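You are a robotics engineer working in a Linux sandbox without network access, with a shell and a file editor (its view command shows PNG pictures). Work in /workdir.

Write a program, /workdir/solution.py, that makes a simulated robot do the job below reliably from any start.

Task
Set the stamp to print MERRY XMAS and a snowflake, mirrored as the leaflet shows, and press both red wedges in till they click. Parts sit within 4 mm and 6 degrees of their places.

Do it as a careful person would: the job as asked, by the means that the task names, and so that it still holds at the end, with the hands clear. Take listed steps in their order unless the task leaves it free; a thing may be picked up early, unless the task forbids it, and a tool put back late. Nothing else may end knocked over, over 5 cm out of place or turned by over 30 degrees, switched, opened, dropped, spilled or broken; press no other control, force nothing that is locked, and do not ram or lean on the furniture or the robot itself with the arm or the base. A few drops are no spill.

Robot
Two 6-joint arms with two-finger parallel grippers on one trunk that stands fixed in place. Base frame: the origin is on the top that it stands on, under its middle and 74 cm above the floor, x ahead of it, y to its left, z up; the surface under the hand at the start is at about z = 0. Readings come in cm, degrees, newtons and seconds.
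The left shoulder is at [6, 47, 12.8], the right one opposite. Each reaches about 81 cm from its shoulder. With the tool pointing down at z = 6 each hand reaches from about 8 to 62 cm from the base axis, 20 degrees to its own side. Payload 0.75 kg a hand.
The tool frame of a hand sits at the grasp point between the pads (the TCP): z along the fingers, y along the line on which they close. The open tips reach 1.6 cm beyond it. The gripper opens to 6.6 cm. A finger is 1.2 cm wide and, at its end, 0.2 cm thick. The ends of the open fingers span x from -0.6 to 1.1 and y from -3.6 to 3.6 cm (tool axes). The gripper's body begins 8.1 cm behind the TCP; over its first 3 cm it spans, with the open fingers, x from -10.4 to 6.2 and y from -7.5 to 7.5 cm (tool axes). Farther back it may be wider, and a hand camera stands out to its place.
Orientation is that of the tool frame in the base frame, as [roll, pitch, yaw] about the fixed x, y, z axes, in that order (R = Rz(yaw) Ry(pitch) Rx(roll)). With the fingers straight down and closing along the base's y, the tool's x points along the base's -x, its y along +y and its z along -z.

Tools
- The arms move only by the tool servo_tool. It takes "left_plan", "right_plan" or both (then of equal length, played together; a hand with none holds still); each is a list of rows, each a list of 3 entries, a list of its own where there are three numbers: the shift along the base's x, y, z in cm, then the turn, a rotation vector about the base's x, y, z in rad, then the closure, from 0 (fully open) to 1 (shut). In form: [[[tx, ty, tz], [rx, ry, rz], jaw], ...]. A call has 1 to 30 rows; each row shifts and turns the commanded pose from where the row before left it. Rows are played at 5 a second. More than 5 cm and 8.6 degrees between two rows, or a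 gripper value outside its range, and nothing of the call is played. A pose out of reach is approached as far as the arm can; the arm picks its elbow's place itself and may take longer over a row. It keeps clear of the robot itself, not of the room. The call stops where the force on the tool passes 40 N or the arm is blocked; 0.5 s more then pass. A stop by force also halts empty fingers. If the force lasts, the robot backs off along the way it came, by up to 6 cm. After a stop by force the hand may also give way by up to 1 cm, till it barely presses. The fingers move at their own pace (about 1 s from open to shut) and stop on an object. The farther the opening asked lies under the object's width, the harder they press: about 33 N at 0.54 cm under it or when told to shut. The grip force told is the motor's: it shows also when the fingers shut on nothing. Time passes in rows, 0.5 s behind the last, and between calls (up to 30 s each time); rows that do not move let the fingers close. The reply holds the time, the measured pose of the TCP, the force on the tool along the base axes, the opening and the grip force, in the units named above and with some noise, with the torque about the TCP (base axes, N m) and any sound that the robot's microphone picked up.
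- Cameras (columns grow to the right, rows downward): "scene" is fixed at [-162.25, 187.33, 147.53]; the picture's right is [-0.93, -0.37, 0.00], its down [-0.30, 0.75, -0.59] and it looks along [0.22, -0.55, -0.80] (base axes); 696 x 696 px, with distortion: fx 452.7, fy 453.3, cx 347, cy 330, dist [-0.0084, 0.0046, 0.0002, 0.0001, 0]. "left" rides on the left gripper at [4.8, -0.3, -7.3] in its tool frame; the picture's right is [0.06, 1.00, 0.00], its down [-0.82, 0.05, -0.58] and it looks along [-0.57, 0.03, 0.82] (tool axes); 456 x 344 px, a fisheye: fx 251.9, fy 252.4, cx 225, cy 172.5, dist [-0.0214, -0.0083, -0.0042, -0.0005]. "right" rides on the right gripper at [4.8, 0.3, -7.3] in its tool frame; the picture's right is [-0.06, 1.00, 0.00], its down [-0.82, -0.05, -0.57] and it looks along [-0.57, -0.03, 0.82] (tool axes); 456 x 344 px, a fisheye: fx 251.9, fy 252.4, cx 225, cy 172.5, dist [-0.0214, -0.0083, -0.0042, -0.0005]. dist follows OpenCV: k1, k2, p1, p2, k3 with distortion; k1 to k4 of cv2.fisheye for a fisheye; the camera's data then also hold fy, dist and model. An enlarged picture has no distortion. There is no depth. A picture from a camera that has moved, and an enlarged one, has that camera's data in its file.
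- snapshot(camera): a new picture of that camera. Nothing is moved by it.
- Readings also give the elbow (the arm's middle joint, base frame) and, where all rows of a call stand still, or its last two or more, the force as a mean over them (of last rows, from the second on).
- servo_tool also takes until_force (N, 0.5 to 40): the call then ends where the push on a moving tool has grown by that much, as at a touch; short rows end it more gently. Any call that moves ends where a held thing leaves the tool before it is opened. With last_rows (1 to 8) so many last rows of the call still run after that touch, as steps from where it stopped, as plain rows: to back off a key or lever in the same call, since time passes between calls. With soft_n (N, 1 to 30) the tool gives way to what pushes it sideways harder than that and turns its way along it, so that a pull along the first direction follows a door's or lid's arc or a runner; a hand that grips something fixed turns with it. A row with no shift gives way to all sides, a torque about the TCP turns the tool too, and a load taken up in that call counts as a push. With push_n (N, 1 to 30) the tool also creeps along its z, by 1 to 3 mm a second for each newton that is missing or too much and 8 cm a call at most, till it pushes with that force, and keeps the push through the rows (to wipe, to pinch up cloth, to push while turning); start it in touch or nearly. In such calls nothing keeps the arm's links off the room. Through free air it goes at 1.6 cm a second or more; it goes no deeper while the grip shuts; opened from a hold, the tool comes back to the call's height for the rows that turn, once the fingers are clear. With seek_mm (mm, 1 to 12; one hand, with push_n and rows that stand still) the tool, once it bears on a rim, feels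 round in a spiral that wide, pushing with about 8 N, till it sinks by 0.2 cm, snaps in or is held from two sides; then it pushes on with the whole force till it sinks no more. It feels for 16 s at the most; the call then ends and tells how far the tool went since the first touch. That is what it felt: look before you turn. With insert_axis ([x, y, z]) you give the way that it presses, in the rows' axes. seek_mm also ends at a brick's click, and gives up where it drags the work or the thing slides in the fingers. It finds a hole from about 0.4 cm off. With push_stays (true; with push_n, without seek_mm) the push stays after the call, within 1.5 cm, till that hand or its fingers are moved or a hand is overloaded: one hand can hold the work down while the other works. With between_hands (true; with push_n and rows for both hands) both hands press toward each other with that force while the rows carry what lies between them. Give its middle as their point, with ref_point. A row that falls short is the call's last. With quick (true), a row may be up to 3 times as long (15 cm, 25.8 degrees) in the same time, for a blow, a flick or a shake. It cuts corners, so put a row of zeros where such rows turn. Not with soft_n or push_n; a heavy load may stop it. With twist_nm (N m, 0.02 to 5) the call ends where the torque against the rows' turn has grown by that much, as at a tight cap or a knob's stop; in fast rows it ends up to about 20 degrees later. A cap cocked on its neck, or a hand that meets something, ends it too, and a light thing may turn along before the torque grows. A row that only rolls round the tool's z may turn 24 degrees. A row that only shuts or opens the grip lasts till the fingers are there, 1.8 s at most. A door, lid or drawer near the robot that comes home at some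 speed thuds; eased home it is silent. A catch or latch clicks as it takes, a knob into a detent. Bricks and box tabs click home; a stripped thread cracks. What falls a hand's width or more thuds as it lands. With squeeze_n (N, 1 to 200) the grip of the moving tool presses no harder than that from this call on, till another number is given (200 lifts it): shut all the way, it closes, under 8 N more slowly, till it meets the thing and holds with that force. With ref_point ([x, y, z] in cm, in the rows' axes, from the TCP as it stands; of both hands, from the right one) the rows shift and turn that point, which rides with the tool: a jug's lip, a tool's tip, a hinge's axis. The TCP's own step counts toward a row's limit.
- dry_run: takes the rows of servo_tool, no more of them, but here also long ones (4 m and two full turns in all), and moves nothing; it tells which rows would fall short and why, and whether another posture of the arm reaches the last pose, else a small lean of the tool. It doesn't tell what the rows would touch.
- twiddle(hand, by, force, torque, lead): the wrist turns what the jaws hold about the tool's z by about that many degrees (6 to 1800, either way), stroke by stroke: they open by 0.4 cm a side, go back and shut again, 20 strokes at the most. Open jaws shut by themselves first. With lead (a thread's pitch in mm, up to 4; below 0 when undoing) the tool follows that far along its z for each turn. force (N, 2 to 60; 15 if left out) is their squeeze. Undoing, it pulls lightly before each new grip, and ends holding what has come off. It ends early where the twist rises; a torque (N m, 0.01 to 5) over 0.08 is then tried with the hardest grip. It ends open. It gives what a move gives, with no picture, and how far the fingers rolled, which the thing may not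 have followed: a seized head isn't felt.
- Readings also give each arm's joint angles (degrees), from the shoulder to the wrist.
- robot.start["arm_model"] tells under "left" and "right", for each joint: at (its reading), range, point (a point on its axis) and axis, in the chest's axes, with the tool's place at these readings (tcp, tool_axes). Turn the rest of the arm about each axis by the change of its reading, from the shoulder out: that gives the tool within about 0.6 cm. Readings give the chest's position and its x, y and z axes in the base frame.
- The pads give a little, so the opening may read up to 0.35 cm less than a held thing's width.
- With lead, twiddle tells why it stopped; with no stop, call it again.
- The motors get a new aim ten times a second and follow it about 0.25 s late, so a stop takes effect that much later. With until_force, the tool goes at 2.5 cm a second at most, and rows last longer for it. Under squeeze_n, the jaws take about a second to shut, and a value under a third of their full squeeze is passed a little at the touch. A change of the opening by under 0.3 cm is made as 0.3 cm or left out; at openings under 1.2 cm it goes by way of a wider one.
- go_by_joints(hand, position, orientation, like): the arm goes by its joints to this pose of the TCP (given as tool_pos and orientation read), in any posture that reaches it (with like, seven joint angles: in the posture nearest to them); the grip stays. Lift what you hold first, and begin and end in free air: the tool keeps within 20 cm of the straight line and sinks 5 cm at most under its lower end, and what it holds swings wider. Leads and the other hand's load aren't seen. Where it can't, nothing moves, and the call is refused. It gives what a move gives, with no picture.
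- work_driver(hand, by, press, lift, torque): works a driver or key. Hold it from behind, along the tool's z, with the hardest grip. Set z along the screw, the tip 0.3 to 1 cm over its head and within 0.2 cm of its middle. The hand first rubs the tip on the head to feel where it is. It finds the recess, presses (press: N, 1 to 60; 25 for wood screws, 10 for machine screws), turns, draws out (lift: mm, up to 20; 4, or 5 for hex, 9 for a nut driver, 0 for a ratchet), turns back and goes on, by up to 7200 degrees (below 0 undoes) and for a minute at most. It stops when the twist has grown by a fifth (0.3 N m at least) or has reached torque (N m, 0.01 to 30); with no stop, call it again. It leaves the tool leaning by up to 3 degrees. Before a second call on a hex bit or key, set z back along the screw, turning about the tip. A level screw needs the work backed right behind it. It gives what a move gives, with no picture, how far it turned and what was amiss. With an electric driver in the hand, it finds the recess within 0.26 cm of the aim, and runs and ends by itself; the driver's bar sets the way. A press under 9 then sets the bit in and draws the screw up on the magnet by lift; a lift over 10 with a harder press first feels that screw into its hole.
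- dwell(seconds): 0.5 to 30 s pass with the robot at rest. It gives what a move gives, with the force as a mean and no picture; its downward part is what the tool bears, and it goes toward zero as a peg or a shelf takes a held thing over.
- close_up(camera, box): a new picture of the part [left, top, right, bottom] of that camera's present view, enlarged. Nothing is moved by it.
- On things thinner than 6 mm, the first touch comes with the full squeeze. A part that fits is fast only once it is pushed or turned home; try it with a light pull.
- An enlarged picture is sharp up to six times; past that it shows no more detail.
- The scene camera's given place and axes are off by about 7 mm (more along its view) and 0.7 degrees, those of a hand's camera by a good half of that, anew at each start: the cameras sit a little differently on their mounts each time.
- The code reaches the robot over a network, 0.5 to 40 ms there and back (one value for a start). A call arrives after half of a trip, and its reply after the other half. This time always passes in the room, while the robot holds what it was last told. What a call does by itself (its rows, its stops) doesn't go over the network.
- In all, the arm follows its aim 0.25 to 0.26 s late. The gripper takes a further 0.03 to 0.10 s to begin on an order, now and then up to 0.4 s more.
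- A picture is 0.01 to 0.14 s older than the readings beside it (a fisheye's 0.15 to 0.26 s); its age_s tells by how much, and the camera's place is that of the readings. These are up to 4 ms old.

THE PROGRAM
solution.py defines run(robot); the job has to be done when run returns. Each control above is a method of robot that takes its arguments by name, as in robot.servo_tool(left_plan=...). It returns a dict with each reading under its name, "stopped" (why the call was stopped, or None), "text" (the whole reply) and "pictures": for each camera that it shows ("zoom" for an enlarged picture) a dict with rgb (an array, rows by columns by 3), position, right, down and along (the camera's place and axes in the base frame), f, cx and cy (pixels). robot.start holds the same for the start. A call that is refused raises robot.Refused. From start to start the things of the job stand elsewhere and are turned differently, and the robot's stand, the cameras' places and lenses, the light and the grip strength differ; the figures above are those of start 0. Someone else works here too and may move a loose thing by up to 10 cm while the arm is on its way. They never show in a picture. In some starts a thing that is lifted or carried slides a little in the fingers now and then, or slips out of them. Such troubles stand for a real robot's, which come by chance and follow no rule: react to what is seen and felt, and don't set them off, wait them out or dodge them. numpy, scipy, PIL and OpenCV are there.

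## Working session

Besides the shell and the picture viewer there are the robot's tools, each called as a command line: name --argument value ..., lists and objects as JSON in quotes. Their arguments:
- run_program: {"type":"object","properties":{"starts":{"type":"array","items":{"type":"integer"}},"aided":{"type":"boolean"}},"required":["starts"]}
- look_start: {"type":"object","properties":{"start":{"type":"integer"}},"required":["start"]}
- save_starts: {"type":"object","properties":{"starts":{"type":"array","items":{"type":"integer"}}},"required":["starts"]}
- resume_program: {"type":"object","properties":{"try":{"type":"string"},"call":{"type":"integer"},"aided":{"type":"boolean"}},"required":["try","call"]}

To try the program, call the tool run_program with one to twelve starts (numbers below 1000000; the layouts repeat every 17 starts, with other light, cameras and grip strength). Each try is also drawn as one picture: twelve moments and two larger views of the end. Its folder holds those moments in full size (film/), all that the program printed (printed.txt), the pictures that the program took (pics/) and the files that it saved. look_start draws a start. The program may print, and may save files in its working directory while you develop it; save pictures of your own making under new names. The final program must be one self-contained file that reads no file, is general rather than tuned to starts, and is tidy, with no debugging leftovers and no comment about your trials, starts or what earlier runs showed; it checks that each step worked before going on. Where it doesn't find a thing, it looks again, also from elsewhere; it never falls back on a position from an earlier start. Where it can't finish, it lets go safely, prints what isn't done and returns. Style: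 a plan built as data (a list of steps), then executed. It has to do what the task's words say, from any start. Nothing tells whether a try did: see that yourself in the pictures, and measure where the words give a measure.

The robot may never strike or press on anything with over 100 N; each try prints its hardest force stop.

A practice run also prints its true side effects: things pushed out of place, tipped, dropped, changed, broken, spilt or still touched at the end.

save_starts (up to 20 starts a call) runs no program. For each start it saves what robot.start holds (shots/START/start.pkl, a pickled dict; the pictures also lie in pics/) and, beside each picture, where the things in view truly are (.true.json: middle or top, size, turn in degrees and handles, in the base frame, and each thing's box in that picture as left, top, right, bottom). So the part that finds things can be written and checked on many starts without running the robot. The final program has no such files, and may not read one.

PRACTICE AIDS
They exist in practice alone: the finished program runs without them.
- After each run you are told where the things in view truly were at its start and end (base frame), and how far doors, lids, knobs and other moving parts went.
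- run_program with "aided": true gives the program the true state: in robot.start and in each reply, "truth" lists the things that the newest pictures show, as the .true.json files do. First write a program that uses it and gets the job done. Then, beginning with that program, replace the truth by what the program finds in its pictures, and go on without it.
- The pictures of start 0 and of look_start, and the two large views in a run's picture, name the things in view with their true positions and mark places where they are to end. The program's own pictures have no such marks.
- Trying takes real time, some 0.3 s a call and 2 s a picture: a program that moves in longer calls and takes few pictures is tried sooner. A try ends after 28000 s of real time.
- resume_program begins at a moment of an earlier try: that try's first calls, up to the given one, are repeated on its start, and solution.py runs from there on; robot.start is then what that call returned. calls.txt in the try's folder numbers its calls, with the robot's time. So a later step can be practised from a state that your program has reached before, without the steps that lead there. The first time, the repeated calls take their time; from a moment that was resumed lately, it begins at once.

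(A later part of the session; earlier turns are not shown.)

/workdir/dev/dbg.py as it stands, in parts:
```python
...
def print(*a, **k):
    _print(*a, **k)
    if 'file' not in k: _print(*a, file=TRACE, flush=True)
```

```bash
cd /workdir && wc -l src/*.py && sed -n 420,900p solution.py
```

```text
   27 src/00_head.py
   78 src/10_math.py
  183 src/20_view.py
  143 src/30_models.py
  157 src/35_find.py
  266 src/40_arm.py
  113 src/50_room.py
  245 src/60_scout.py
  163 src/65_grips.py
  218 src/70_hand.py
  206 src/80_job.py
 1799 total
    """The place of a part in the holder's frame."""
    return shift(WEDGE_X if ROWS[row][column] == WEDGE else FIRST_X - BLOCK_SIZE[0] * column, ROW_Y[row], FLOOR)


def holder_edges(eye):
    """The holder's edges in its own frame: origin under its middle, the red bar towards -x."""
    points = PAD_EDGES[:, :3]
    at_top = points + (eye - points) * (HOLDER_TOP - FLOOR) / (eye[2] - FLOOR)
    in_sight = (at_top[:, 0] > -4.6) & (abs(abs(at_top[:, 1]) - ROW_Y[0]) < 0.95)
    return np.vstack([HOLDER_EDGES, PAD_EDGES[in_sight]])


# ---------------------------------------------------------------- finding things in a picture

PLAN_SCALE = 12                                        # pixels per cm of a picture redrawn from above
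LOOSE = (2, 2, 2, 0.1, 0.1, 0.1)                       # slack of a fit: nothing known
LEVEL = (0.4, 0.4, 0.15, 0.01, 0.01, 0.15)             # slack of a fit: resting on the table
FINE, COARSE = (0.12, 0.07, 0.05), (0.4, 0.25, 0.12, 0.06)


def peaks_of(scores, places, least, spacing):
    """Indices of the best scores, no two of them nearer than spacing."""
    left, peaks = np.flatnonzero(scores > least), []
    while len(left):
        peaks.append(left[scores[left].argmax()])
        left = left[norm(places[left] - places[peaks[-1]], axis=1) > spacing]
    return peaks


def find_holder(view, centre, half, slack, contents=()):
    """Looks for the red bar and fits the holder, with these solids in it, beside it. Gives the best fit, or None."""
    image, places = view.plan_view(shift(*centre[:2], HOLDER_TOP), half, PLAN_SCALE)
    red = is_red(image).astype(np.float32)
    x, y = np.mgrid[-45:46, -45:46][::-1] / PLAN_SCALE
    yaws, scores = np.arange(0, 360, 4), []
    for yaw in np.radians(yaws):
        across, along = x * np.cos(yaw) + y * np.sin(yaw), abs(y * np.cos(yaw) - x * np.sin(yaw))
        bar = (abs(across) < 0.17) & (along < 3.2)
        beside = ((across < -0.35) & (across > -0.7) | (abs(across) < 0.3) & (along > 3.45)) & (along < 3.75)
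        scores.append(cv2.filter2D(red, -1, np.float32(bar / bar.sum() - beside / beside.sum())).ravel())
    scores, places, fits = np.array(scores), places.reshape(-1, 3), []
    for peak in peaks_of(scores.max(0), places, 0.4, 4)[:2]:
        for yaw in yaws[scores[:, peak].argmax()] + np.array([0, 180]):
            guess = on_table(*places[peak, :2], yaw)
            sight = unit(apply(inv(guess), view.eye))
            for by, nearer in itertools.product((-3, 0, 3), (-slack[2] / 2, 0, slack[2] / 2)):
                pose = guess @ shift(*(nearer * sight)) @ turn("z", by) @ shift(5.457, 0, 0)
                fits.append(fit_pose(view, pose, holder_edges, slack, COARSE, [apply(pose, solid) for solid in contents]))
    fits = [fit for fit in fits if fit.support > 0.6 and fit.found > 70 and tilt_of(fit.pose) < 15]
    return best_fit(fits) if fits else None


class SignReader:
    """Finds the faces of blocks by correlating the picture with each sign at each turn."""

    RADIUS, YAWS = 14, np.arange(0, 360, 7.5)

    def __init__(self):
        y, x = np.mgrid[-self.RADIUS:self.RADIUS + 1, -self.RADIUS:self.RADIUS + 1].reshape(2, -1) / PLAN_SCALE
        grids = [np.c_[x * np.cos(a) + y * np.sin(a), y * np.cos(a) - x * np.sin(a)] for a in np.radians(self.YAWS)]
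        self.masks = np.float32([np.all(abs(grid) < np.array(PAD_HALF) - 0.03, 1) for grid in grids])
        patterns = np.float32([[np.tanh((glyph.distance(grid) - 0.02) / 0.07) for grid in grids]
                               for glyph in GLYPHS.values()]) * self.masks
        patterns -= self.masks * (patterns.sum(2) / self.masks.sum(1))[..., None]
        self.patterns = unit(patterns)

    def find(self, view, frame, half, least=0.6):
        """(score, sign, pose) of each block whose face lies near the middle of the frame's x-y plane."""
        image, places = view.plan_view(frame, half + self.RADIUS / PLAN_SCALE, PLAN_SCALE)
        inner = np.s_[self.RADIUS:-self.RADIUS, self.RADIUS:-self.RADIUS]
        share = cv2.blur(is_wood(image).astype(np.float32), (19, 19))[inner]
        rows, columns = np.nonzero((share > 0.25) & (share < 0.93))
        if not len(rows):
            return []
        windows = sliding_window_view(image[..., 0] - 0.5 * image[..., 2], (2 * self.RADIUS + 1,) * 2)
        patches, places = windows[rows, columns].reshape(len(rows), -1), places[inner][rows, columns]
        variance = patches ** 2 @ self.masks.T - (patches @ self.masks.T) ** 2 / self.masks.sum(1)
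        scores = np.stack([patches @ patterns.T / np.sqrt(np.maximum(variance, 0) + 25 * self.masks.sum(1))
                           for patterns in self.patterns], 1)
        blocks = []
        for peak in peaks_of(scores.max((1, 2)), places, least, 1.35):
            sign, yaw = np.unravel_index(scores[peak].argmax(), scores[peak].shape)
            pose = pose_of(frame[:3, :3], places[peak]) @ turn("z", self.YAWS[yaw]) @ shift(0, 0, -FACE_HEIGHT)
            blocks.append((scores[peak].max(), list(GLYPHS)[sign], pose))
        return blocks


def find_leaflet(view):
    """A frame on the line where the leaflet stands on the table, x pointing away from the robot, or None."""
    image, places = view.plan_view(shift(55, -25, 0), 24, 4)
    paper = (image[..., 0] > 117) & (image[..., 0] > 1.06 * image[..., 2]) & ~is_wood(image) & ~is_red(image)
    _, labels, extents, _ = cv2.connectedComponentsWithStats(np.uint8(paper & view.shows(places)))
    paper = (labels > 0) & (extents[labels, 2:4].max(-1) / 4 > norm(HOLDER_SIZE) + 2.5)      # larger than the holder
    rows = np.flatnonzero(paper.any(1))
    front = places[rows, paper[rows].argmax(1)]
    if len(front) < 30:
        return None
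    lines = [on_table(x, y, yaw) for x, y, _ in front[::3] for yaw in range(-30, 31)]
    votes = [(abs(apply(inv(line), front)[:, 0]) < 0.35).sum() for line in lines]
    return lines[np.argmax(votes)] if max(votes) >= 30 else None


def level_slack(pose):
    """LEVEL in the axes of a thing that lies on any of its sides."""
    return np.sqrt(np.reshape(LEVEL, (2, 3)) ** 2 @ pose[:3, :3] ** 2).ravel()


def turned_about_middle(size, rotation):
    return shift(0, 0, size[2] / 2) @ rotation @ shift(0, 0, -size[2] / 2)


def outline_of(points):
    hull = cv2.convexHull(np.float32(points[:, :2]))
    moments = cv2.moments(hull)
    return hull, moments["m00"], np.array([moments["m10"], moments["m01"]]) / (moments["m00"] + 1e-9)


def find_boxes(view, centre, half, sign, solids=()):
    """The parts of this kind that lie on the table, on whichever side, beside these solids; found by their outline."""
    part, parts = Part(sign, None), []
    size = part.body_size
    image, places = view.plan_view(shift(*centre[:2], 1), half + 2, PLAN_SCALE)
    coloured = np.uint8((is_red if sign == WEDGE else is_wood)(image) & view.shows(places, solids))
    count, labels = cv2.connectedComponents(cv2.morphologyEx(coloured, cv2.MORPH_OPEN, np.ones((3, 3))))
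    for label in range(1, count):
        outline, area, middle = outline_of(places[labels == label])
        if not 2 < area < 12 or abs(middle - centre[:2]).max() > half:
            continue
        if not view.shows(np.c_[outline[:, 0], np.ones(len(outline))], margin=8).all():
            continue
        fits = []
        for rest in (np.eye(4), turn("y", 90), turn("x", 90)):
            height = abs(rest[2, :3]) @ size
            guesses = []
            for yaw in range(0, 180, 6):
                pose = on_table(*middle, yaw) @ shift(0, 0, height / 2) @ rest @ shift(0, 0, -size[2] / 2)
                corners = box_corners(pose, size, -0.06)
                model, model_area, model_middle = outline_of(
                    view.eye + (corners - view.eye) * (1 - view.eye[2]) / (corners[:, 2:] - view.eye[2]))
                shared = cv2.intersectConvexConvex(outline, np.float32(model + middle - model_middle))[0]
                guesses.append((shared / (area + model_area - shared), shift(*(middle - model_middle), 0) @ pose))
            overlap, guess = max(guesses, key=lambda guess: guess[0])
            if overlap > 0.75:
                fits.append(part.fit(view, guess, level_slack(guess), (0.2, *FINE), solids))
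        fits = [fit for fit in fits if fit.support > 0.5 and fit.found > 28]
        parts += [Part(sign, max(fits, key=lambda fit: fit.support).pose)] if fits else []
    return parts


def rib_contrast(view, pose):
    """How strongly the three ribs show on the top of a wedge at this pose; None where that face is not in sight."""
    x, y = np.meshgrid(np.linspace(-0.45, 0.45, 19), np.linspace(-0.74, 0.74, 75))
    points = apply(pose, np.stack([x, y, 0 * x + WEDGE_SIZE[2] + 0.035], -1))
    if unit(view.eye - points[37, 9]) @ pose[:3, 2] < -0.12 or not view.shows(points).all():
        return None
    thirds = view.sample(view.project(points)).mean(1).reshape(3, 25, 3)
    thirds = detrend(thirds, axis=1) / thirds[..., 0].mean()
    alike = min(np.mean(a * b) for a, b in itertools.combinations(thirds, 2))
    return np.sqrt(max(alike, 0))


def ink_share(view, pose):
    """How much of what shows of the sign's place on a block at this pose is black."""
    x, y = np.meshgrid(np.linspace(-0.45, 0.45, 10), np.linspace(-0.7, 0.7, 15))
    points = apply(pose, np.stack([x, y, 0 * x + BLOCK_SIZE[2] - 0.07], -1))
    shown = view.shows(points, [box_corners(pose, BODY_SIZE, 0.03)])
    return (view.sample(view.project(points)).max(-1) < 38)[shown].sum() / max(shown.sum(), 50)


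# ---------------------------------------------------------------- the arm

# The corners of a finger, with a little to spare, in the tool's axes and from the face of its pad.
FINGER = np.array([(x, y, z) for z, xs, ys in ((1.7, (-0.25, 1.05), (0, 0.35)), (-4, (-1.15, 2.5), (0, 2.8)))
                   for x in xs for y in ys])


class Trouble(Exception):
    """Something did not work; the step that met it looks again and retries."""


def hand_down(yaw, lean=0.0):
    """Fingers down, the camera on the side opposite to the heading yaw; lean tips the wrist towards the heading."""
    return turn("z", yaw) @ turn("y", 180 + lean)


class Arm:
    """The right arm. Poses given and told are true poses: the readings corrected by the calibration."""

    JOINTS = [0, 1, 3, 4, 5, 6]
    PLAY = np.radians([0.24, 0.38, 0.4, 0, 0.07, 0.28])     # how far, at least, friction keeps each joint behind its aim
    STIFFNESS = np.degrees([310, 310, 380, 200, 200, 100])  # N cm per rad
    TOUCH, BEARING, HARDEST = 5, 12, 33                     # N
    OPEN = 6.6
    REST = 3        # still rows after a move, so that the next picture shows the arm at rest

    def __init__(self, robot):
        self.robot = robot
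        model, chest = robot.start["arm_model"]["right"], np.array(robot.start["chest position"])
        self.zero = np.radians(model["at"])[self.JOINTS]
        self.limits = np.radians(model["range"])[self.JOINTS]
        self.axes = unit(np.array(model["axis"])[self.JOINTS])
        self.points = np.array(model["point"])[self.JOINTS] + chest
        self.home = from_axes(model["tool_axes"], np.array(model["tcp"]) + chest)
        self.offsets, self.play, self.closure, self.clicks = np.zeros(6), np.zeros(6), 0.0, 0
        self.missed = []        # goals that the arm fell short of
        self.note(robot.start)
        picture = robot.start["pictures"]["right"]
        self.lens, self.balance = Lens(picture), table_balance(picture)
        camera = from_axes([picture[axis] for axis in ("right", "down", "along")], picture["position"])
        self.given_mount = self.mount = inv(self.forward(self.joints)) @ camera

    def note(self, reply):
        self.reply = reply
        read = pose_of(Rotation.from_euler("xyz", reply["right_orientation"], degrees=True).as_matrix(),
                       reply["right_tool_pos"])
        self.joints = self.refine(read, np.radians(reply["right_joint angles"])[self.JOINTS])[0]
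        self.width = reply["right_grip_width"]
        self.push = reply.get("right_mean force", reply["right_ft_force"])[2]
        self.clicks += any(sound in str(reply.get("heard")) for sound in ("snap", "click"))

    @property
    def pose(self):
        return self.forward(self.joints + self.offsets)

    @property
    def camera(self):
        return self.pose @ self.mount

    @property
    def holds(self):
        return bool(self.closure == 1 and self.width > 1)

    def bearing(self, point):
        """The direction (degrees) from the shoulder to a point."""
        return np.degrees(np.arctan2(point[1] - self.points[1, 1], point[0] - self.points[1, 0]))

    def chain(self, joints):
        """The tool's pose and its Jacobian."""
        pose, axes, points = np.eye(4), [], []
        turns = Rotation.from_rotvec(self.axes * (joints - self.zero)[:, None]).as_matrix()
        for axis, point, rotation in zip(self.axes, self.points, turns):
            axes.append(pose[:3, :3] @ axis)
            points.append(apply(pose, point))
            pose = pose @ pose_of(rotation, point - rotation @ point)
        pose = pose @ self.home
        return pose, np.vstack([np.cross(axes, pose[:3, 3] - np.array(points)).T, np.transpose(axes)])

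    def forward(self, joints):
        return self.chain(joints)[0]

    def refine(self, goal, joints):
        for _ in range(25):
            pose, jacobian = self.chain(joints)
            step = np.linalg.lstsq(jacobian, gap_between(pose, goal), rcond=None)[0]
            joints = joints + step / max(1, abs(step).max() / 0.5)
            if abs(step).max() < 1e-5:
                return joints, True
        return joints, False

    def solve(self, goal, margin=6):
        """The joint readings at which the tool is truly at goal, or None where that is not well within reach."""
        wrist = apply(goal, (0, 0, -20)) - self.points[1]
        if norm(wrist) > 59.8 - 0.1 * margin:
            return None
        bearing = np.arctan2(wrist[1], wrist[0])
        roll = np.radians(wrapped(np.degrees(bearing - np.arctan2(goal[1, 1], goal[0, 1])) + 90))
        joints, solved = self.refine(goal, np.array([bearing, 0.3, 1.6, 0, 1.2, roll]))
        joints = np.radians(wrapped(np.degrees(joints - self.offsets)))
        room = np.minimum(joints - self.limits[:, 0], self.limits[:, 1] - joints)
        return joints if solved and room.min() > np.radians(margin) and joints[4] > 0.19 + 0.01 * margin else None

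    def line(self, start, end, step=3.0):
        """Poses along a straight line between two postures, with the hand turning the way the joints allow."""
        first, last = self.forward(start), self.forward(end)
        count = int(max(norm(last[:3, 3] - first[:3, 3]) / step, abs(end - start).max() / 0.13,
                        norm(gap_between(first, last)[3:]) / 0.11)) + 1
        while True:
            poses = [pose_of(self.forward(start + (end - start) * share)[:3, :3],
                             first[:3, 3] + (last[:3, 3] - first[:3, 3]) * share)
                     for share in np.linspace(0, 1, count + 1)]
            if all(norm(gap_between(a, b)[3:]) < 0.14 for a, b in zip(poses, poses[1:])):
                return poses
            count += 1 + count // 5

    def rows(self, poses):
        gaps = [gap_between(a, b) for a, b in zip(poses, poses[1:])]
        return [[gap[:3].tolist(), gap[3:].tolist(), self.closure] for gap in gaps]

    def play_rows(self, rows, **options):
        for first in range(0, len(rows), 30):
            self.note(self.robot.servo_tool(right_plan=rows[first:first + 30], **options))
            if self.reply["stopped"]:
                break
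        return self.reply["stopped"]

    def drive(self, goal, step=3.0):
        """One straight move towards goal. The aim first crosses each joint's play; the shoulder's grows with reach."""
        start, wanted = self.joints, self.aim_for(goal) - self.joints
        moving, way = abs(wanted) > np.radians(0.03), np.sign(wanted)
        play = self.PLAY * [1, np.interp(start[2], (1.0, 2.4), (1.9, 1.0)), 1, 1, 1, 1]
        lead = np.where(moving, way * play, self.play)
        poses = [self.forward(start + self.play)] + self.line(start + lead, start + lead + wanted * moving, step)
        if self.play_rows(self.rows(poses + poses[-1:] * self.REST)):
            self.play = np.zeros(6)
            raise Trouble(self.reply["stopped"].split(";")[0])
        went = way * (self.joints - start)
        stuck = moving & (went < np.minimum(0.3 * abs(wanted), np.radians(0.12)))
        overshoot = np.clip(went - abs(wanted), 0, 2 * play) * (moving & (abs(wanted) < np.radians(4)))
        self.play = np.where(stuck, 0.6 * lead, lead - 0.7 * way * overshoot)

    def aim_for(self, goal):
        """Joint readings for goal. A small sideways step is left to the wrist, whose joints do not stick."""
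        target = self.solve(goal, margin=1)
        if target is None:
            raise Trouble("a pose is out of reach")
        pose, jacobian = self.chain(self.joints + self.offsets)
        gap, wanted = gap_between(pose, goal), target - self.joints
        for held in ([0, 1, 2], [0]):
            step = wanted.copy()
            step[held] = 0
            step[3:5] += np.linalg.lstsq(jacobian[:3, 3:5], gap[:3] - jacobian[:3] @ step, rcond=None)[0]
            step[5] += jacobian[3:, 5] @ (gap[3:] - jacobian[3:] @ step)
            left = gap - jacobian @ step
            if norm(left[:3]) < 0.06 and norm(left[3:]) < 0.014 and abs(wanted[held]).max() < 0.012:
                step[5] *= abs(step[5]) > 0.008
                return self.joints + step
        return target

    def move(self, goal, within=0.3, step=3.0, rounds=4):
        """Goes straight to goal and trims until the tool is that close, as far as the rounds allow."""
        for _ in range(rounds):
            self.drive(goal, step)
            gap = gap_between(self.pose, goal)
            if self.push > self.BEARING:
                if norm(gap[:3]) > within + 0.3:
                    raise Trouble("the hand bears on something")
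                self.ease()
                return
            if norm(gap[:3]) < within and norm(gap[3:]) < 0.02 + 0.05 * within:
                return
            if norm(gap[:3]) > 3:
                break
        if norm(gap[:3]) > within + 0.8:
            self.missed.append(goal)
            raise Trouble("the arm fell short")

    def nudge(self, height):
        self.play_rows(self.rows([np.eye(4)] + [shift(0, 0, height)] * (1 + self.REST)))

    def touch(self, depth):
        """Goes straight down in small steps until the tool bears on something, which has to be within that depth."""
        lowest = self.pose[2, 3] - depth
        for _ in range(30):
            if self.push > self.TOUCH:
                return
            if self.pose[2, 3] < lowest:
                break
            self.nudge(-0.15)
        raise Trouble("the hand meets nothing")

    def ease(self):
        """Raises the aim until the tool no longer bears on anything."""
        for _ in range(20):
            if self.push < self.TOUCH - 1:
                return
            self.nudge(0.2)

    def press(self):
        """Pushes straight down, ever harder, until something clicks or the push is at its limit; then lets up."""
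        aim, clicks, start = self.joints + self.play, self.clicks, self.pose
        step = -2.5 * self.chain(self.joints)[1][2] / self.STIFFNESS
        aims = [self.forward(aim)]
        while (self.clicks == clicks and self.push < self.HARDEST and len(aims) < 20
               and norm(gap_between(start, self.pose)[:3]) < 1):
            aims.append(self.forward(aim + len(aims) * step))
            if self.play_rows(self.rows(aims[-2:] + aims[-1:] * self.REST)):
                return
        self.play_rows(self.rows(aims[::-1] + aims[:1] * self.REST))

    def allows(self, postures):
        """Whether the robot's own check lets the arm go through these postures in straight lines."""
        poses = [self.forward(self.joints)]
        for start, end in zip([self.joints] + postures[:-1], postures):
            line = self.line(start, end, 6.0)
            poses += line[:0:-5][::-1]
        return "every row is in reach" in self.robot.dry_run(right_plan=self.rows(poses)[:30])["text"]

    def grip(self, opening, squeeze=200):
        self.closure = float(np.clip(1 - opening / self.OPEN, 0, 1))
        self.play_rows(self.rows([np.eye(4)] * 4), squeeze_n=squeeze)

    def release(self, spare):
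        """Lessens the squeeze before the fingers open; a sudden release can flick a light part over."""
        for squeeze in (8, 2) * self.holds:
            self.grip(0, squeeze)
        self.grip(self.width + spare, 2)

    def view_of(self, picture):
        fingers = [apply(self.pose, (FINGER + [0, self.width / 2, 0]) * [1, side, 1]) for side in (1, -1)]
        return View(picture, self.balance, self.camera, fingers)

    def zoom(self, point, radius):
        """An enlarged picture of what lies within that radius of a point."""
        point = apply(inv(self.camera), point)
        half = np.clip(self.lens.f * np.arctan(radius / norm(point)), 36, 150)
        centre = np.clip(self.lens.project(point), half, self.lens.size - half)
        reply = self.robot.close_up(camera="right", box=np.r_[centre - half, centre + half].tolist())
        return self.view_of(reply["pictures"]["zoom"])

    def snapshot(self):
        return self.view_of(self.robot.snapshot(camera="right")["pictures"]["right"])

    def calibrate(self, sightings):
        """Fits joint offsets and the camera's mount to sightings of one thing that stands on the table.

        A sighting holds the joint readings and the thing's pose in the camera's frame. Returns how far off (cm) each is.
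        """
        def gaps(values):
            mount, thing = self.given_mount @ small_move(values[6:12]), on_table(*values[12:])
            return np.array([gap_between(self.forward(joints + values[:6]) @ mount @ seen, thing)
                             for joints, seen in sightings])

        def residuals(values):
            return np.r_[(gaps(values) / np.r_[[0.06] * 3, [0.003] * 3]).ravel(),
                         values[:6] / 0.04, values[6:9] / 0.4, values[9:12] / 0.008]

        first = self.forward(sightings[0][0] + self.offsets) @ self.mount @ sightings[0][1]
        guess = np.r_[self.offsets, move_of(inv(self.given_mount) @ self.mount), first[:2, 3], yaw_of(first)]
        values = least_squares(residuals, guess, loss="soft_l1", f_scale=2.5, x_scale="jac").x
        self.offsets, self.mount = values[:6], self.given_mount @ small_move(values[6:12])
        return norm(gaps(values)[:, :3], axis=1)


# ---------------------------------------------------------------- moving about

CARRY = 4.2         # how high a carried part's underside goes


def backed(tool, by):
    """The tool raised by that much; a tool that leans far also draws back the way it leans."""
    slope = tool[:2, 2] / tool[2, 2]
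    return shift(*by * unit(slope) * max(norm(slope) - 0.3, 0), by) @ tool


def distance_to_box(points, pose, size):
    beyond = abs(apply(inv(pose), points) - [0, 0, size[2] / 2]) - np.array(size) / 2
    return norm(np.maximum(beyond, 0), axis=-1)


class Mover:
    """Chooses poses and routes that keep the hand's body off the table, the things on it and the robot."""

    BODY = np.array([(x, side * y, z) for side in (1, -1) for x, y, z in
                     [(-10.4, 2.5, -9), (-10.4, 2.5, -16), (-7, 2.5, -8.1), (6.2, 2.2, -7.3), (6.2, 2.2, -11),
                      (2, 7.5, -8.1), (-2, 7.5, -8.1), (2, 7.5, -12), (-2, 7.5, -12), (3, 4, -20), (-3, 4, -20)]])
    POSTS = np.array([(0, 0, 6.0, 9), (0, 0, 3.5, 200), (6, -47, 6.5, 16)])   # the robot's own: x, y, radius, height
    LEAFLET_SLOPE = 0.5
    HUB = (27, -30, 14)

    def __init__(self, arm):
        self.arm, self.leaflet, self.margin = arm, None, 3.4
        self.leeway = 0.8           # how much nearer to the robot a pose must be able to go
        self.boxes = list           # gives (pose, size) of the things on the table

    def room_at(self, pose):
        """How far the hand's body is from the robot's own posts."""
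        body = apply(pose, self.BODY)[:, None]
        beside, above = norm(body[..., :2] - self.POSTS[:, :2], axis=2) - self.POSTS[:, 2], body[..., 2] - self.POSTS[:, 3]
        return np.hypot(np.maximum(beside, 0), np.maximum(above, 0)).min()

    def is_clear(self, pose, spare=0.0):
        body, margin = apply(pose, self.BODY), self.margin + spare
        if self.room_at(pose) < margin:
            return False
        low = body[body[:, 2] < 4.9 + spare]
        if len(low) and (low[:, 2].min() < 0.7 + spare or low[:, 1].max() > -7.4 - spare
                         or any(distance_to_box(low, *box).min() < 2 + spare for box in self.boxes())):
            return False
        if self.leaflet is None:
            return True
        ahead, _, height = apply(inv(self.leaflet), body).T
```

```bash
cd /workdir/runs/038_start307 && sed -n 636,690p calls.txt | tr '\n' ';'; echo; python3 - <<'E'
import json,glob
import numpy as np
for f in sorted(glob.glob('pics/*.json'))[-22:]:
    d=json.load(open(f))
    print(f, {k:(np.round(v,2).tolist() if k in('position','along','right') else None) for k,v in d.items() if k in('position','along','right')})
E
```

```text
636 705.4 s servo_tool;637 705.5 s close_up;638 705.6 s dry_run;639 712.2 s servo_tool;640 715.1 s servo_tool;641 716.6 s servo_tool;642 716.7 s close_up;643 718.6 s servo_tool;644 720.2 s servo_tool;645 721.7 s servo_tool;646 723.2 s servo_tool;647 723.2 s close_up;648 725.0 s servo_tool;649 726.5 s servo_tool;650 726.6 s close_up;651 728.1 s servo_tool;652 730.3 s servo_tool;653 730.3 s close_up;654 730.4 s dry_run;655 735.1 s servo_tool;656 735.1 s close_up;657 737.5 s servo_tool;658 737.5 s close_up;659 739.1 s servo_tool;660 740.4 s servo_tool;661 741.7 s servo_tool;662 743.0 s servo_tool;663 744.4 s servo_tool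;664 745.7 s servo_tool;665 747.0 s servo_tool;666 748.3 s servo_tool;667 749.7 s servo_tool;668 751.0 s servo_tool;669 752.3 s servo_tool;670 753.6 s servo_tool;671 755.0 s servo_tool;672 756.3 s servo_tool;673 757.4 s servo_tool;674 758.5 s servo_tool;675 759.9 s servo_tool;676 761.8 s servo_tool;677 763.5 s servo_tool;678 770.1 s servo_tool;679 772.1 s servo_tool;680 803.2 s servo_tool;681 834.3 s servo_tool;682 865.4 s servo_tool;683 896.6 s servo_tool;684 927.7 s servo_tool;685 958.8 s servo_tool;686 989.9 s servo_tool;687 1021.1 s servo_tool;688 1052.2 s servo_tool;689 1083.3 s servo_tool;690 1114.4 s servo_tool;
pics/626_zoom.json {'position': [24.67, -28.65, 14.28], 'right': [-0.99, -0.15, -0.01], 'along': [-0.08, 0.61, -0.79]}
pics/629_zoom.json {'position': [28.79, -18.53, 14.39], 'right': [0.07, 1.0, 0.02], 'along': [0.58, -0.03, -0.81]}
pics/630_zoom.json {'position': [28.8, -18.51, 14.39], 'right': [0.07, 1.0, 0.02], 'along': [0.58, -0.03, -0.81]}
pics/632_zoom.json {'position': [28.47, -18.62, 13.64], 'right': [0.08, 1.0, 0.05], 'along': [0.59, -0.01, -0.81]}
pics/634_zoom.json {'position': [28.45, -18.84, 12.42], 'right': [0.08, 0.99, 0.06], 'along': [0.59, -0.0, -0.81]}
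pics/636_zoom.json {'position': [28.78, -18.89, 12.07], 'right': [0.08, 1.0, 0.06], 'along': [0.59, 0.0, -0.81]}
pics/638_zoom.json {'position': [28.96, -18.85, 11.25], 'right': [0.08, 1.0, 0.06], 'along': [0.59, 0.0, -0.8]}
pics/649_zoom.json {'position': [28.95, -18.91, 15.04], 'right': [0.07, 1.0, 0.06], 'along': [0.59, 0.01, -0.81]}
pics/654_zoom.json {'position': [40.58, -30.01, 14.9], 'right': [-0.37, 0.93, 0.04], 'along': [0.29, 0.16, -0.94]}
pics/658_zoom.json {'position': [38.84, -26.27, 13.71], 'right': [0.93, 0.37, 0.02], 'along': [0.22, -0.52, -0.83]}
pics/661_zoom.json {'position': [38.77, -26.51, 11.3], 'right': [0.93, 0.37, 0.04], 'along': [0.23, -0.49, -0.84]}
pics/664_zoom.json {'position': [38.79, -26.52, 9.64], 'right': [0.93, 0.36, 0.04], 'along': [0.23, -0.49, -0.84]}
pics/667_zoom.json {'position': [38.7, -26.5, 13.5], 'right': [0.93, 0.36, 0.03], 'along': [0.22, -0.49, -0.84]}
pics/670_zoom.json {'position': [40.19, -28.99, 13.9], 'right': [0.99, -0.14, 0.03], 'along': [-0.05, -0.53, -0.84]}
pics/672_zoom.json {'position': [40.0, -29.03, 11.34], 'right': [0.99, -0.15, 0.03], 'along': [-0.06, -0.53, -0.85]}
pics/688_zoom.json {'position': [40.03, -33.88, 15.41], 'right': [0.99, -0.15, 0.02], 'along': [-0.02, -0.26, -0.97]}
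pics/693_zoom.json {'position': [35.37, -33.67, 14.78], 'right': [-0.11, -0.99, -0.06], 'along': [0.01, 0.06, -1.0]}
pics/698_zoom.json {'position': [36.59, -33.85, 11.86], 'right': [-0.1, -0.99, -0.09], 'along': [0.0, 0.09, -1.0]}
pics/701_zoom.json {'position': [37.33, -33.89, 10.15], 'right': [-0.1, -0.99, -0.09], 'along': [-0.0, 0.09, -1.0]}
pics/704_zoom.json {'position': [35.65, -33.73, 14.42], 'right': [-0.09, -0.99, -0.09], 'along': [0.01, 0.09, -1.0]}
pics/707_zoom.json {'position': [49.6, -39.98, 8.35], 'right': [-0.62, -0.79, 0.02], 'along': [-0.77, 0.6, -0.21]}
pics/709_zoom.json {'position': [49.14, -39.89, 3.42], 'right': [-0.6, -0.8, 0.02], 'along': [-0.8, 0.6, 0.03]}
```

```bash
cd /workdir && sed -n 900,1345p solution.py
```

```text
        ahead, _, height = apply(inv(self.leaflet), body).T
        return bool(np.all(ahead < self.LEAFLET_SLOPE * height - margin))

    def admits(self, *poses, spare=0.6):
        """Whether the poses are clear and in reach, with some room to spare for what is only planned."""
        return (all(self.is_clear(pose, spare) for pose in poses)
                and all(self.arm.solve(pose, 1.5 + 7.5 * spare) is not None for pose in poses))

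    def leg_is_clear(self, start, end):
        offsets = self.arm.offsets
        return all(self.is_clear(pose) and self.arm.solve(pose, margin=0) is not None
                   for pose in self.arm.line(start + offsets, end + offsets)[1:-1])

    def hubs_from(self, posture):
        hubs = [self.arm.solve(shift(*self.HUB) @ hand_down(heading)) for heading in range(0, 360, 30)]
        hubs = sorted((hub for hub in hubs if hub is not None), key=lambda hub: abs(hub[5] - posture[5]))
        return itertools.islice((hub for hub in hubs if self.leg_is_clear(posture, hub)), 2)

    def routes(self, goal):
        start, end = self.arm.joints, self.arm.solve(goal, margin=1)
        if end is None:
            return
        if self.leg_is_clear(start, end):
            yield [end]
        for first, last in itertools.product(self.hubs_from(start), self.hubs_from(end)):
            yield [first, last, end]

    def reaches(self, pose):
        """Whether the hand can come down to a pose. Close to the robot, its own check has the last word."""
        if not self.admits(pose, backed(pose, CARRY)) or any(is_like(pose, missed) for missed in self.arm.missed):
            return False
        if self.room_at(pose) > 7.5:
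            return True
        to_post = min(self.POSTS[:, :2] - pose[:2, 3], key=norm)
        nearer = shift(*self.leeway * unit(to_post), 0) @ pose
        descent = [self.arm.solve(backed(nearer, height), margin=1) for height in np.linspace(CARRY, -0.3, 7)]
        return all(posture is not None for posture in descent) and any(
            self.arm.allows(route + descent) for route in itertools.islice(self.routes(backed(pose, CARRY)), 2))

    def go(self, goal, within=0.6):
        """Takes the hand through free air to goal. Tells whether there was a way."""
        for route in self.routes(goal):
            if self.arm.allows(route):
                for posture in route[:-1]:
                    self.arm.move(self.arm.forward(posture + self.arm.offsets), within=3)
                self.arm.move(goal, within)
                return True
        return False

    def viewpoint(self, point, distance, heading, lean):
        """The pose from which the camera sees a point past the fingers."""
        sight = np.radians(9 if self.arm.holds else 18)
        seen_at = self.arm.mount[:3, 3] + distance * np.array([-np.sin(sight), 0, np.cos(sight)])
        return shift(*point) @ hand_down(heading, lean) @ shift(*-seen_at)

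    def look_at(self, point, distance, heading=None, lean=18):
        """Goes to the admitted viewpoint that is nearest to this heading and lean. Tells whether there was one."""
        if self.arm.closure and not self.arm.holds:
            self.arm.grip(Arm.OPEN)
        bearing = self.arm.bearing(point) if heading is None else heading
        choices = sorted(itertools.product(range(-180, 180, 30), range(-30, 43, 6)),
                         key=lambda choice: abs(choice[0]) / 6 + abs(choice[1] - lean))
        poses = (self.viewpoint(point, distance, bearing + by, tip) for by, tip in choices)
        return any(self.go(pose, within=2) for pose in itertools.islice(filter(self.admits, poses), 12))


# ---------------------------------------------------------------- what lies where

class Part:
    """A block or a wedge. Its frame lies under its middle when it stands upright. An unread block has no sign."""

    def __init__(self, sign, pose):
        self.sign, self.pose = sign, pose
        self.known_top = sign in GLYPHS
        self.origin = self

    def at(self, pose):
        """The same part, thought of at another pose."""
        thought = copy(self)
        thought.pose = pose
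        return thought

    @property
    def body_size(self):
        return np.array(WEDGE_SIZE if self.sign == WEDGE else BODY_SIZE)

    @property
    def size(self):
        return np.array(WEDGE_SIZE if self.sign == WEDGE else BLOCK_SIZE)

    @property
    def colour(self):
        return RED if self.sign == WEDGE else WOOD

    @property
    def centre(self):
        return apply(self.pose, (0, 0, self.size[2] / 2))

    @property
    def reversible(self):
        return self.sign not in GLYPHS or GLYPHS[self.sign].reversible

    def corners(self, margin=0.05):
        return box_corners(self.pose, self.size, margin)

    def solid(self):
        """What the part hides, with some to spare; its own sign stays in sight."""
        return box_corners(self.pose, self.body_size + (0.24, 0.24, 0))

    def edges(self, eye, grazing=0.0):
        if self.sign in GLYPHS and unit(eye - (0, 0, FACE_HEIGHT))[2] > 0.3:
            return block_edges(self.sign, eye)
        return plain_box_edges(self.body_size, self.colour, eye, grazing)

    def fit(self, view, guess, slack, reaches, solids=()):
        """Fits the part to a picture. A plain face seen at a flat angle may or may not show its colour."""
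        angles = (0,) if self.sign in GLYPHS else (0, 0.28) if self.sign == WEDGE else (0, 0.8)
        return max((fit_pose(view, guess, partial(self.edges, grazing=grazing), slack, reaches, solids)
                    for grazing in angles), key=lambda fit: fit.support)


def stance_of(part):
    """A level frame on the table under a resting part, along its edges, and the part's size in that frame."""
    flat = part.pose[:3, np.argmin(abs(part.pose[2, :3]))]
    frame = on_table(*part.centre[:2], np.degrees(np.arctan2(flat[1], flat[0])))
    return frame, abs(inv(frame) @ part.pose)[:3, :3].round() @ part.size


class Scout:
    """Keeps track of the holder and the parts. The poses of the parts in the holder are given in its frame."""

    TILES = [(x, y, 0) for x, ys in ((28, (-22, -37, -52)), (42, (-52, -37, -22, -7)), (28, (-7,)), (14, (-9, -22, -37)),
                                     (2, (-25,)), (15, (6,)), (30, (6,)), (42, (6, -66)), (28, (-66,)), (16, (-60,)))
             for y in ys]
    ALL_ROUND = [(0, 18), (0, -12), (90, -12), (180, -12), (270, -12)]     # heading and lean: from above, from the sides
    NEARBY = (0.25, 0.25, 0.08, 0.006, 0.006, 0.015)     # slack of a fit: the holder where it was last seen
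    SEATED = (0.3, 0.1, 0.1, 0.03, 0.03, 0.03)           # slack of a fit: a part in its groove

    def __init__(self, arm, mover):
        self.arm, self.mover, self.reader = arm, mover, SignReader()
        self.holder, self.loose, self.placed, self.surveys = None, [], [], 0
        mover.boxes = self.boxes

    def boxes(self, without=None):
        """(pose, size) of each thing on the table."""
        boxes = [(part.pose, part.size) for part in self.loose if part is not without]
        boxes += [(self.holder @ part.pose, part.size) for part in self.placed]
        return boxes + [(self.holder, HOLDER_SIZE)] * (self.holder is not None)

    def contents(self, without=None):
        return [part.solid() for part in self.placed if part is not without]

    def holder_solids(self, without=None):
        """The holder and the parts in it, as solids that hide what lies behind them."""
        return [apply(self.holder, solid) for solid in [box_corners(np.eye(4), HOLDER_SIZE), *self.contents(without)]]

    def solids(self, without=None):
        """All known things as solids."""
        return self.holder_solids() + [part.corners(0.1) for part in self.loose if part is not without]

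    def search_holder(self, slack):
        last_seen = [] if self.holder is None else [self.holder[:3, 3]]
        for by, place in itertools.product((0, 90), last_seen + self.TILES):
            if self.mover.look_at(place, 34, self.arm.bearing(place) + by):
                fit = find_holder(self.arm.zoom(place, 13), place, 13, slack, self.contents())
                if fit:
                    self.holder = fit.pose
                    return
        raise Trouble("the holder is nowhere to be seen")

    def calibrate(self):
        """Views the holder from all round to learn how the hand's true pose differs from its readings."""
        sightings = []
        for distance, by, lean in [(28, 0, 12), (24, 70, 24), (18, 140, 0), (26, 100, -10), (17, 0, 30), (26, -70, -4),
                                   (18, -140, 18), (15, -80, 6)]:
            centre = apply(self.holder, (0, 0, HOLDER_TOP))
            if self.mover.look_at(centre, distance, self.arm.bearing(centre) + by, lean):
                view = self.arm.zoom(centre, 9)
                fit = find_holder(view, centre, 10, LOOSE)
                if fit:
                    sightings.append((self.arm.joints, view.to_camera @ fit.pose))
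                    misses = self.arm.calibrate(sightings)
                    self.holder = levelled(self.arm.camera @ sightings[-1][1])
        if len(sightings) < 5 or misses.max() > 0.4:
            raise Trouble("the views of the holder do not agree")

    def on_free_table(self, point):
        inside = np.all(abs(apply(inv(self.holder), point)[:2]) < (5.9, 4.3))
        return not inside and apply(inv(self.mover.leaflet), point)[0] < 0

    def blocks_in(self, view, centre, half):
        blocks = []
        for _, sign, pose in self.reader.find(view, shift(*centre[:2], FACE_HEIGHT), half, least=0.7):
            part = Part(sign, pose)
            fit = best_fit(part.fit(view, pose @ turn("z", by), LEVEL, FINE) for by in turns_alike(sign))
            part.pose = levelled(fit.pose)
            if fit.support > 0.5 and view.shows(part.corners()[1::2]).all():
                blocks.append(part)
        return blocks

    def parts_in(self, view, centre, half):
        parts = self.blocks_in(view, centre, half)
        solids = [part.corners(0.1) for part in parts] + self.holder_solids()
        parts += find_boxes(view, centre, half, WEDGE, solids) + find_boxes(view, centre, half, None, solids)
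        return [part for part in parts if self.on_free_table(part.centre)]

    def survey(self, held):
        """Lists the loose parts anew, each time from another side, until none is missing. Tells whether all are there."""
        found, by = [], (0, 60, -60)[self.surveys % 3]
        self.surveys += 1
        for tile in self.TILES:
            if not Counter(SIGNS) - Counter(part.sign for part in found + self.placed + held):
                break
            if self.mover.look_at(tile, 34, self.arm.bearing(tile) + by):
                seen, found = found + self.parts_in(self.arm.zoom(tile, 12), tile, 11), []
                for part in sorted(seen, key=lambda part: part.sign is None):
                    if all(norm(part.centre - known.centre) > 1.3 for known in found):
                        found.append(part)
        self.loose = found
        return len(found + self.placed + held) >= len(SIGNS)

    def find_stray(self):
        """Points that fill a part which lies on or against the holder, or None: the space that no view shows empty."""
        points = apply(self.holder, np.mgrid[-8.5:8.6:0.25, -7:7.1:0.25, 0.4:5.3:0.25].reshape(3, -1, 20).transpose(1, 2, 0))
        possible = np.all([distance_to_box(points, *box) > 0.12 for box in self.boxes()], 0) & (points[..., 1] < 2)
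        centre, sightings = apply(self.holder, (0, 0, HOLDER_TOP)), 0
        for by, lean in self.ALL_ROUND:
            if self.mover.look_at(centre, 24, yaw_of(self.holder) + by, lean):
                view = self.arm.zoom(centre, 10)
                self.refit_holder(view)
                rgb, solids = view.sample(view.project(points)), self.solids()
                behind = view.eye + (points - view.eye) * view.eye[2] / (view.eye[2] - points[..., 2:])
                sightings += (is_wood(rgb) | is_red(rgb)) & view.shows(behind, solids[1:])
                possible &= ~(is_grey(rgb) & view.shows(points, solids))
        points = points[possible & (sightings >= 2)]
        crowd = max((points[norm(points - point, axis=1) < 1.9] for point in points), key=len, default=points)
        return crowd if len(crowd) > 40 else None

    def find_ribs(self, view, wedge):
        poses = [wedge.pose @ turned_about_middle(WEDGE_SIZE, turn("x", angle)) for angle in (0, 90, 180, 270)]
        contrasts = [rib_contrast(view, pose) or 0 for pose in poses]
        wedge.pose, wedge.known_top = poses[np.argmax(contrasts)], max(contrasts) > 0.011

    def find_ink(self, view, block):
        poses = [block.pose @ turned_about_middle(BODY_SIZE, turn("x", angle)) for angle in (0, 180)]
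        shares = [ink_share(view, pose) for pose in poses]
        block.pose, block.known_top = poses[np.argmax(shares)], max(shares) > 0.3 + min(shares)

    def examine(self, part):
        """Looks at a part from above and from its sides until its top shows, and turns its frame to suit."""
        heading = yaw_of(stance_of(part)[0])
        for by, lean in self.ALL_ROUND:
            if part.known_top or not self.mover.look_at(part.centre, 15, heading + by, lean):
                continue
            view = self.arm.zoom(part.centre, 2.8)
            upright = [] if part.sign == WEDGE else self.blocks_in(view, part.centre, 1.2)
            if upright:
                part.sign, part.pose, part.known_top = upright[0].sign, upright[0].pose, True
                return
            if part.sign == WEDGE or lean > 0:
                boxes = find_boxes(view, part.centre, 1.5, WEDGE if part.sign == WEDGE else None, self.solids(part))
                if not boxes:
                    raise Trouble("a part is not where it was")
                part.sign, part.pose = boxes[0].sign, boxes[0].pose
            if part.sign == WEDGE:
                self.find_ribs(view, part)
            elif abs(part.pose[2, 2]) < 0.5:
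                self.find_ink(view, part)

    def stamp_edges(self, eye):
        """The edges of the holder, and some of those of the signs in it."""
        signs = [moved_edges(part.pose, GLYPHS[part.sign].edges(apply(inv(part.pose), eye))[::4])
                 for part in self.placed if part.sign in GLYPHS]
        return np.vstack([holder_edges(eye), *signs])

    def refit_holder(self, view, solids=()):
        fit = fit_pose(view, self.holder, self.stamp_edges, self.NEARBY, COARSE, [*solids, *self.holder_solids()[1:]])
        if fit.support < 0.5 or fit.found < 25:
            raise Trouble("the holder is not where it was")
        self.holder = fit.pose

    def row(self, row):
        """The parts in a row of the holder, in their order."""
        return [part for part in self.placed if part.pose[1, 3] == ROW_Y[row]]

    def unseated(self, parts):
        """Those of these parts in the holder that no view shows at their places."""
        centre = apply(self.holder, (0, 0, HOLDER_TOP))
        for by in (0, 90, -90, 180):
            if parts and self.mover.look_at(centre, 28, self.arm.bearing(centre) + by):
                view = self.arm.zoom(centre, 7.5)
                self.refit_holder(view)
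                parts = [part for part in parts if not self.is_seated(view, part)]
        return parts

    def is_seated(self, view, part):
        """Whether the picture shows this part at its place in the holder."""
        guesses = (self.holder @ shift(x, 0, 0) @ part.pose for x in (0, -0.15, -0.3, 0.15))
        solids = self.holder_solids(part)
        fit = first_good((part.fit(view, guess, self.SEATED, (0.3, *FINE), solids) for guess in guesses), 0.7)
        gap = gap_between(part.pose, inv(self.holder) @ fit.pose)
        return fit.support > 0.45 and np.all(abs(gap[:3]) < (0.4, 0.25, 0.35)) and norm(gap[3:]) < 0.1


# ---------------------------------------------------------------- choosing grips

PINCH = np.array([0.42, 0, 1.15])       # the middle of the pads' ends, in the tool's axes
SPARE = 1.1                             # how much wider than a part the fingers open to take it


def pinch_pose(tips, heading, lean, aside=0.0):
    """The tool's pose over a frame's origin, with the lowest corner of the fingertips at the height tips."""
    height = tips + 0.45 * np.cos(np.radians(lean)) + 0.55 * abs(np.sin(np.radians(lean)))
    return shift(aside, 0, height) @ hand_down(heading, lean) @ shift(*-PINCH)


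def grounded(pose, size):
    """A box with this turn, resting on the table over the origin."""
    corners = box_corners(pose, size, -0.03)
    return shift(*-corners.mean(0)[:2], -corners[:, 2].min()) @ pose


def width_in(grip, part):
    return abs(grip[:3, 1]).round() @ part.size


def pinched(grip, part):
    """The grip once the closing pads have squared the part up and brought it midway between them."""
    held, middle = inv(grip), np.array([0, 0, part.size[2] / 2])
    across = held[:3, :3] @ held[1, :3].round()
    square = Rotation.align_vectors([[0, 1, 0]], [across])[0].as_matrix()
    return inv(pose_of(square @ held[:3, :3], apply(held, middle) * [1, 0, 1]) @ shift(*-middle))


class Grips:
    """Finds grips, as the tool's pose in a part's frame, that serve both where it is taken and where it is set down."""

    FINGERS = np.array([(x, y, 1.6 - up) for up in np.arange(0, 5, 0.7)
                        for x in np.linspace(-0.15 - 0.17 * up, 0.95 + 0.26 * up, 4) for y in (0, 0.25 + 0.4 * up)])

    def __init__(self, mover, scout):
        self.mover, self.scout = mover, scout

    def has_room(self, tool, opening, without):
        """Whether the fingers, this far open, are clear of all things but one."""
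        finger = self.FINGERS + [0, opening / 2, 0]
        points = apply(tool, np.vstack([finger, finger * [1, -1, 1]]))
        return all(distance_to_box(points, *box).min() > 0.25 for box in self.scout.boxes(without))

    def serves(self, part, grip):
        """Whether the hand can take or release a loose part at its pose with this grip."""
        tool = part.pose @ grip
        return self.has_room(tool, width_in(grip, part) + SPARE, part.origin) and self.mover.reaches(tool)

    def fits_slot(self, grip, slot, holder, spare=0.6):
        """Whether a part held with this grip can be set in the slot, the fingers beside the row and over the holder."""
        tips = apply(slot @ grip, self.FINGERS[self.FINGERS[:, 2] > 1.5])
        return (abs(grip[1, 1]) > 0.95 and grip[2, 2] < -0.85 and tips[:, 2].min() > HOLDER_TOP + 0.03
                and self.mover.admits(holder @ slot @ grip, holder @ shift(-0.5, 0, CARRY) @ slot @ grip, spare=spare))

    def slot_grips(self, slot, holder):
        grips = [pinch_pose(1.32, heading, lean, aside=-0.2) for lean in (0, -8, 8, -16, 16) for heading in (0, 180)]
        return [grip for grip in grips if self.fits_slot(grip, slot, holder)]

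    def first_serving(self, grips, part):
        """(pose, grip) with the first of these grips that serves; a reversible part may count as turned end for end."""
        poses = [part.pose] + [part.pose @ turn("z", 180)] * part.reversible
        return next(((pose, grip) for grip in grips for pose in poses if self.serves(part.at(pose), grip)), None)

    def access_to(self, holder):
        """How many grips there are for the corner slot that has the fewest; those close to the robot count less."""
        return min(sum(min(self.mover.room_at(holder @ slot @ grip) / 6, 1) for grip in self.slot_grips(slot, holder))
                   for slot in (slot_of(row, column) for row in range(len(ROWS)) for column in (0, -1)))

    def for_shifting(self, home):
        """(grip, pose) to put the holder a little beside home, where its slots are easier to reach, if there is a need."""
        holder = levelled(self.scout.holder)
        access = self.access_to(holder)
        if access >= 3:
            return None
        poses = [shift(3.8 * np.cos(way), 3.8 * np.sin(way), 0) @ home @ turn("z", by)
                 for by in (0, -18, 18) for way in np.radians(range(0, 360, 30))]
        poses = [pose for pose in poses
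                 if all(distance_to_box(part.centre, pose, HOLDER_SIZE) > 2.5 for part in self.scout.loose)]
        grips = [pinch_pose(0.85, heading, lean, aside)
                 for lean, aside, heading in itertools.product((0, -12, 12), (0, -2, 2), (0, 180))]
        ranked = sorted(((self.access_to(pose), pose) for pose in poses), key=lambda choice: -choice[0])
        return next(((grip, pose) for better, pose in ranked if better > access for grip in grips
                     if self.mover.admits(*(at @ raised(grip, by) for at in (holder, pose) for by in (0, CARRY)))), None)

    def spots(self, part):
        """Free places on the table that the arm reaches with ease, the nearest first."""
        spots = [np.array([x, y, 0.0]) for x in range(18, 42, 3) for y in range(-52, -12, 3)]
        spots = [spot for spot in spots if 27 < norm(spot - [6, -47, 0]) < 43
                 and all(distance_to_box(spot, *box) > 5 for box in self.scout.boxes(without=part.origin))]
        return sorted(spots, key=lambda spot: norm(spot - part.centre))

    def destination(self, part, grip, pose, suits=bool):
        """This pose (over the origin) at the first spot and turn that the grip serves and that suits."""
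        for spot, by in itertools.product(self.spots(part)[:24:2], sorted(range(-180, 180, 30), key=abs)):
            moved = part.at(on_table(*spot[:2], by) @ pose)
            if self.serves(moved, grip) and suits(moved):
                return moved.pose
        return None

    def for_moving(self, part, suits):
        """(grip, pose) to take a part from above and set it down, on the same side, where it suits better."""
        frame, size = stance_of(part)
        over_origin = shift(*-frame[:3, 3]) @ part.pose
        for lean, heading in itertools.product((0, -8, 8, -16, 16, -24, 24, -32, 32, -44, 40), (0, 180, 90, 270)):
            grip = inv(part.pose) @ frame @ pinch_pose(max(size[2] - 1.3, 0.4), heading, lean)
            pose = self.destination(part, grip, over_origin, suits) if self.serves(part, grip) else None
            if pose is not None:
                return grip, pose
        return None

    def turning_grips(self, part):
        """(grip, pose over the origin after the turn): the hand leans to the part's top, then over to the other side."""
        frame, size = stance_of(part)
        top = part.pose[:3, 2] if abs(part.pose[2, 2]) < 0.5 else part.pose[:3, 0]
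        frame = on_table(*part.centre[:2], np.degrees(np.arctan2(top[1], top[0])))
        for heading, lean in ((0, 36), (0, 40), (180, -44)):
            grip = inv(part.pose) @ frame @ pinch_pose(max(size[2] / 2 - 0.55, 0.25), heading, lean, aside=0.15)
            if self.serves(part, grip):
                turned = pose_of(frame[:3, :3]) @ turn("y", -80) @ inv(frame) @ part.pose
                yield grip, grounded(turned, part.size)

    def for_turning(self, part):
        for grip, turned in self.turning_grips(part):
            pose = self.destination(part, grip, turned)
            if pose is not None:
                return grip, pose
        return None

    def for_plucking(self, points, without):
        """(tool's pose, opening, tool's pose over a free place) for a thing that is known only by points that fill it.

        The thing is set down a little askew, so that it does not stay balanced on an edge.
        """
        pinches = []
        heights = [level + 0.2 for level in (0.1, HOLDER_TOP, FLOOR + BLOCK_SIZE[2]) if level < points[:, 2].max() - 0.2]
        for heading, tips in itertools.product(range(0, 360, 15), heights):
            turned = apply(turn("z", -heading), points)[:, :2]
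            pinches.append((np.ptp(turned[:, 1]), tips, turn("z", heading) @ shift(*(turned.min(0) + turned.max(0)) / 2, 0)))
        pinches.sort(key=lambda pinch: pinch[0] + pinch[1])     # narrow and deep ones first
        for spare, lean, (width, tips, frame) in itertools.product((SPARE, 0.4), (0, -16, 16), pinches):
```

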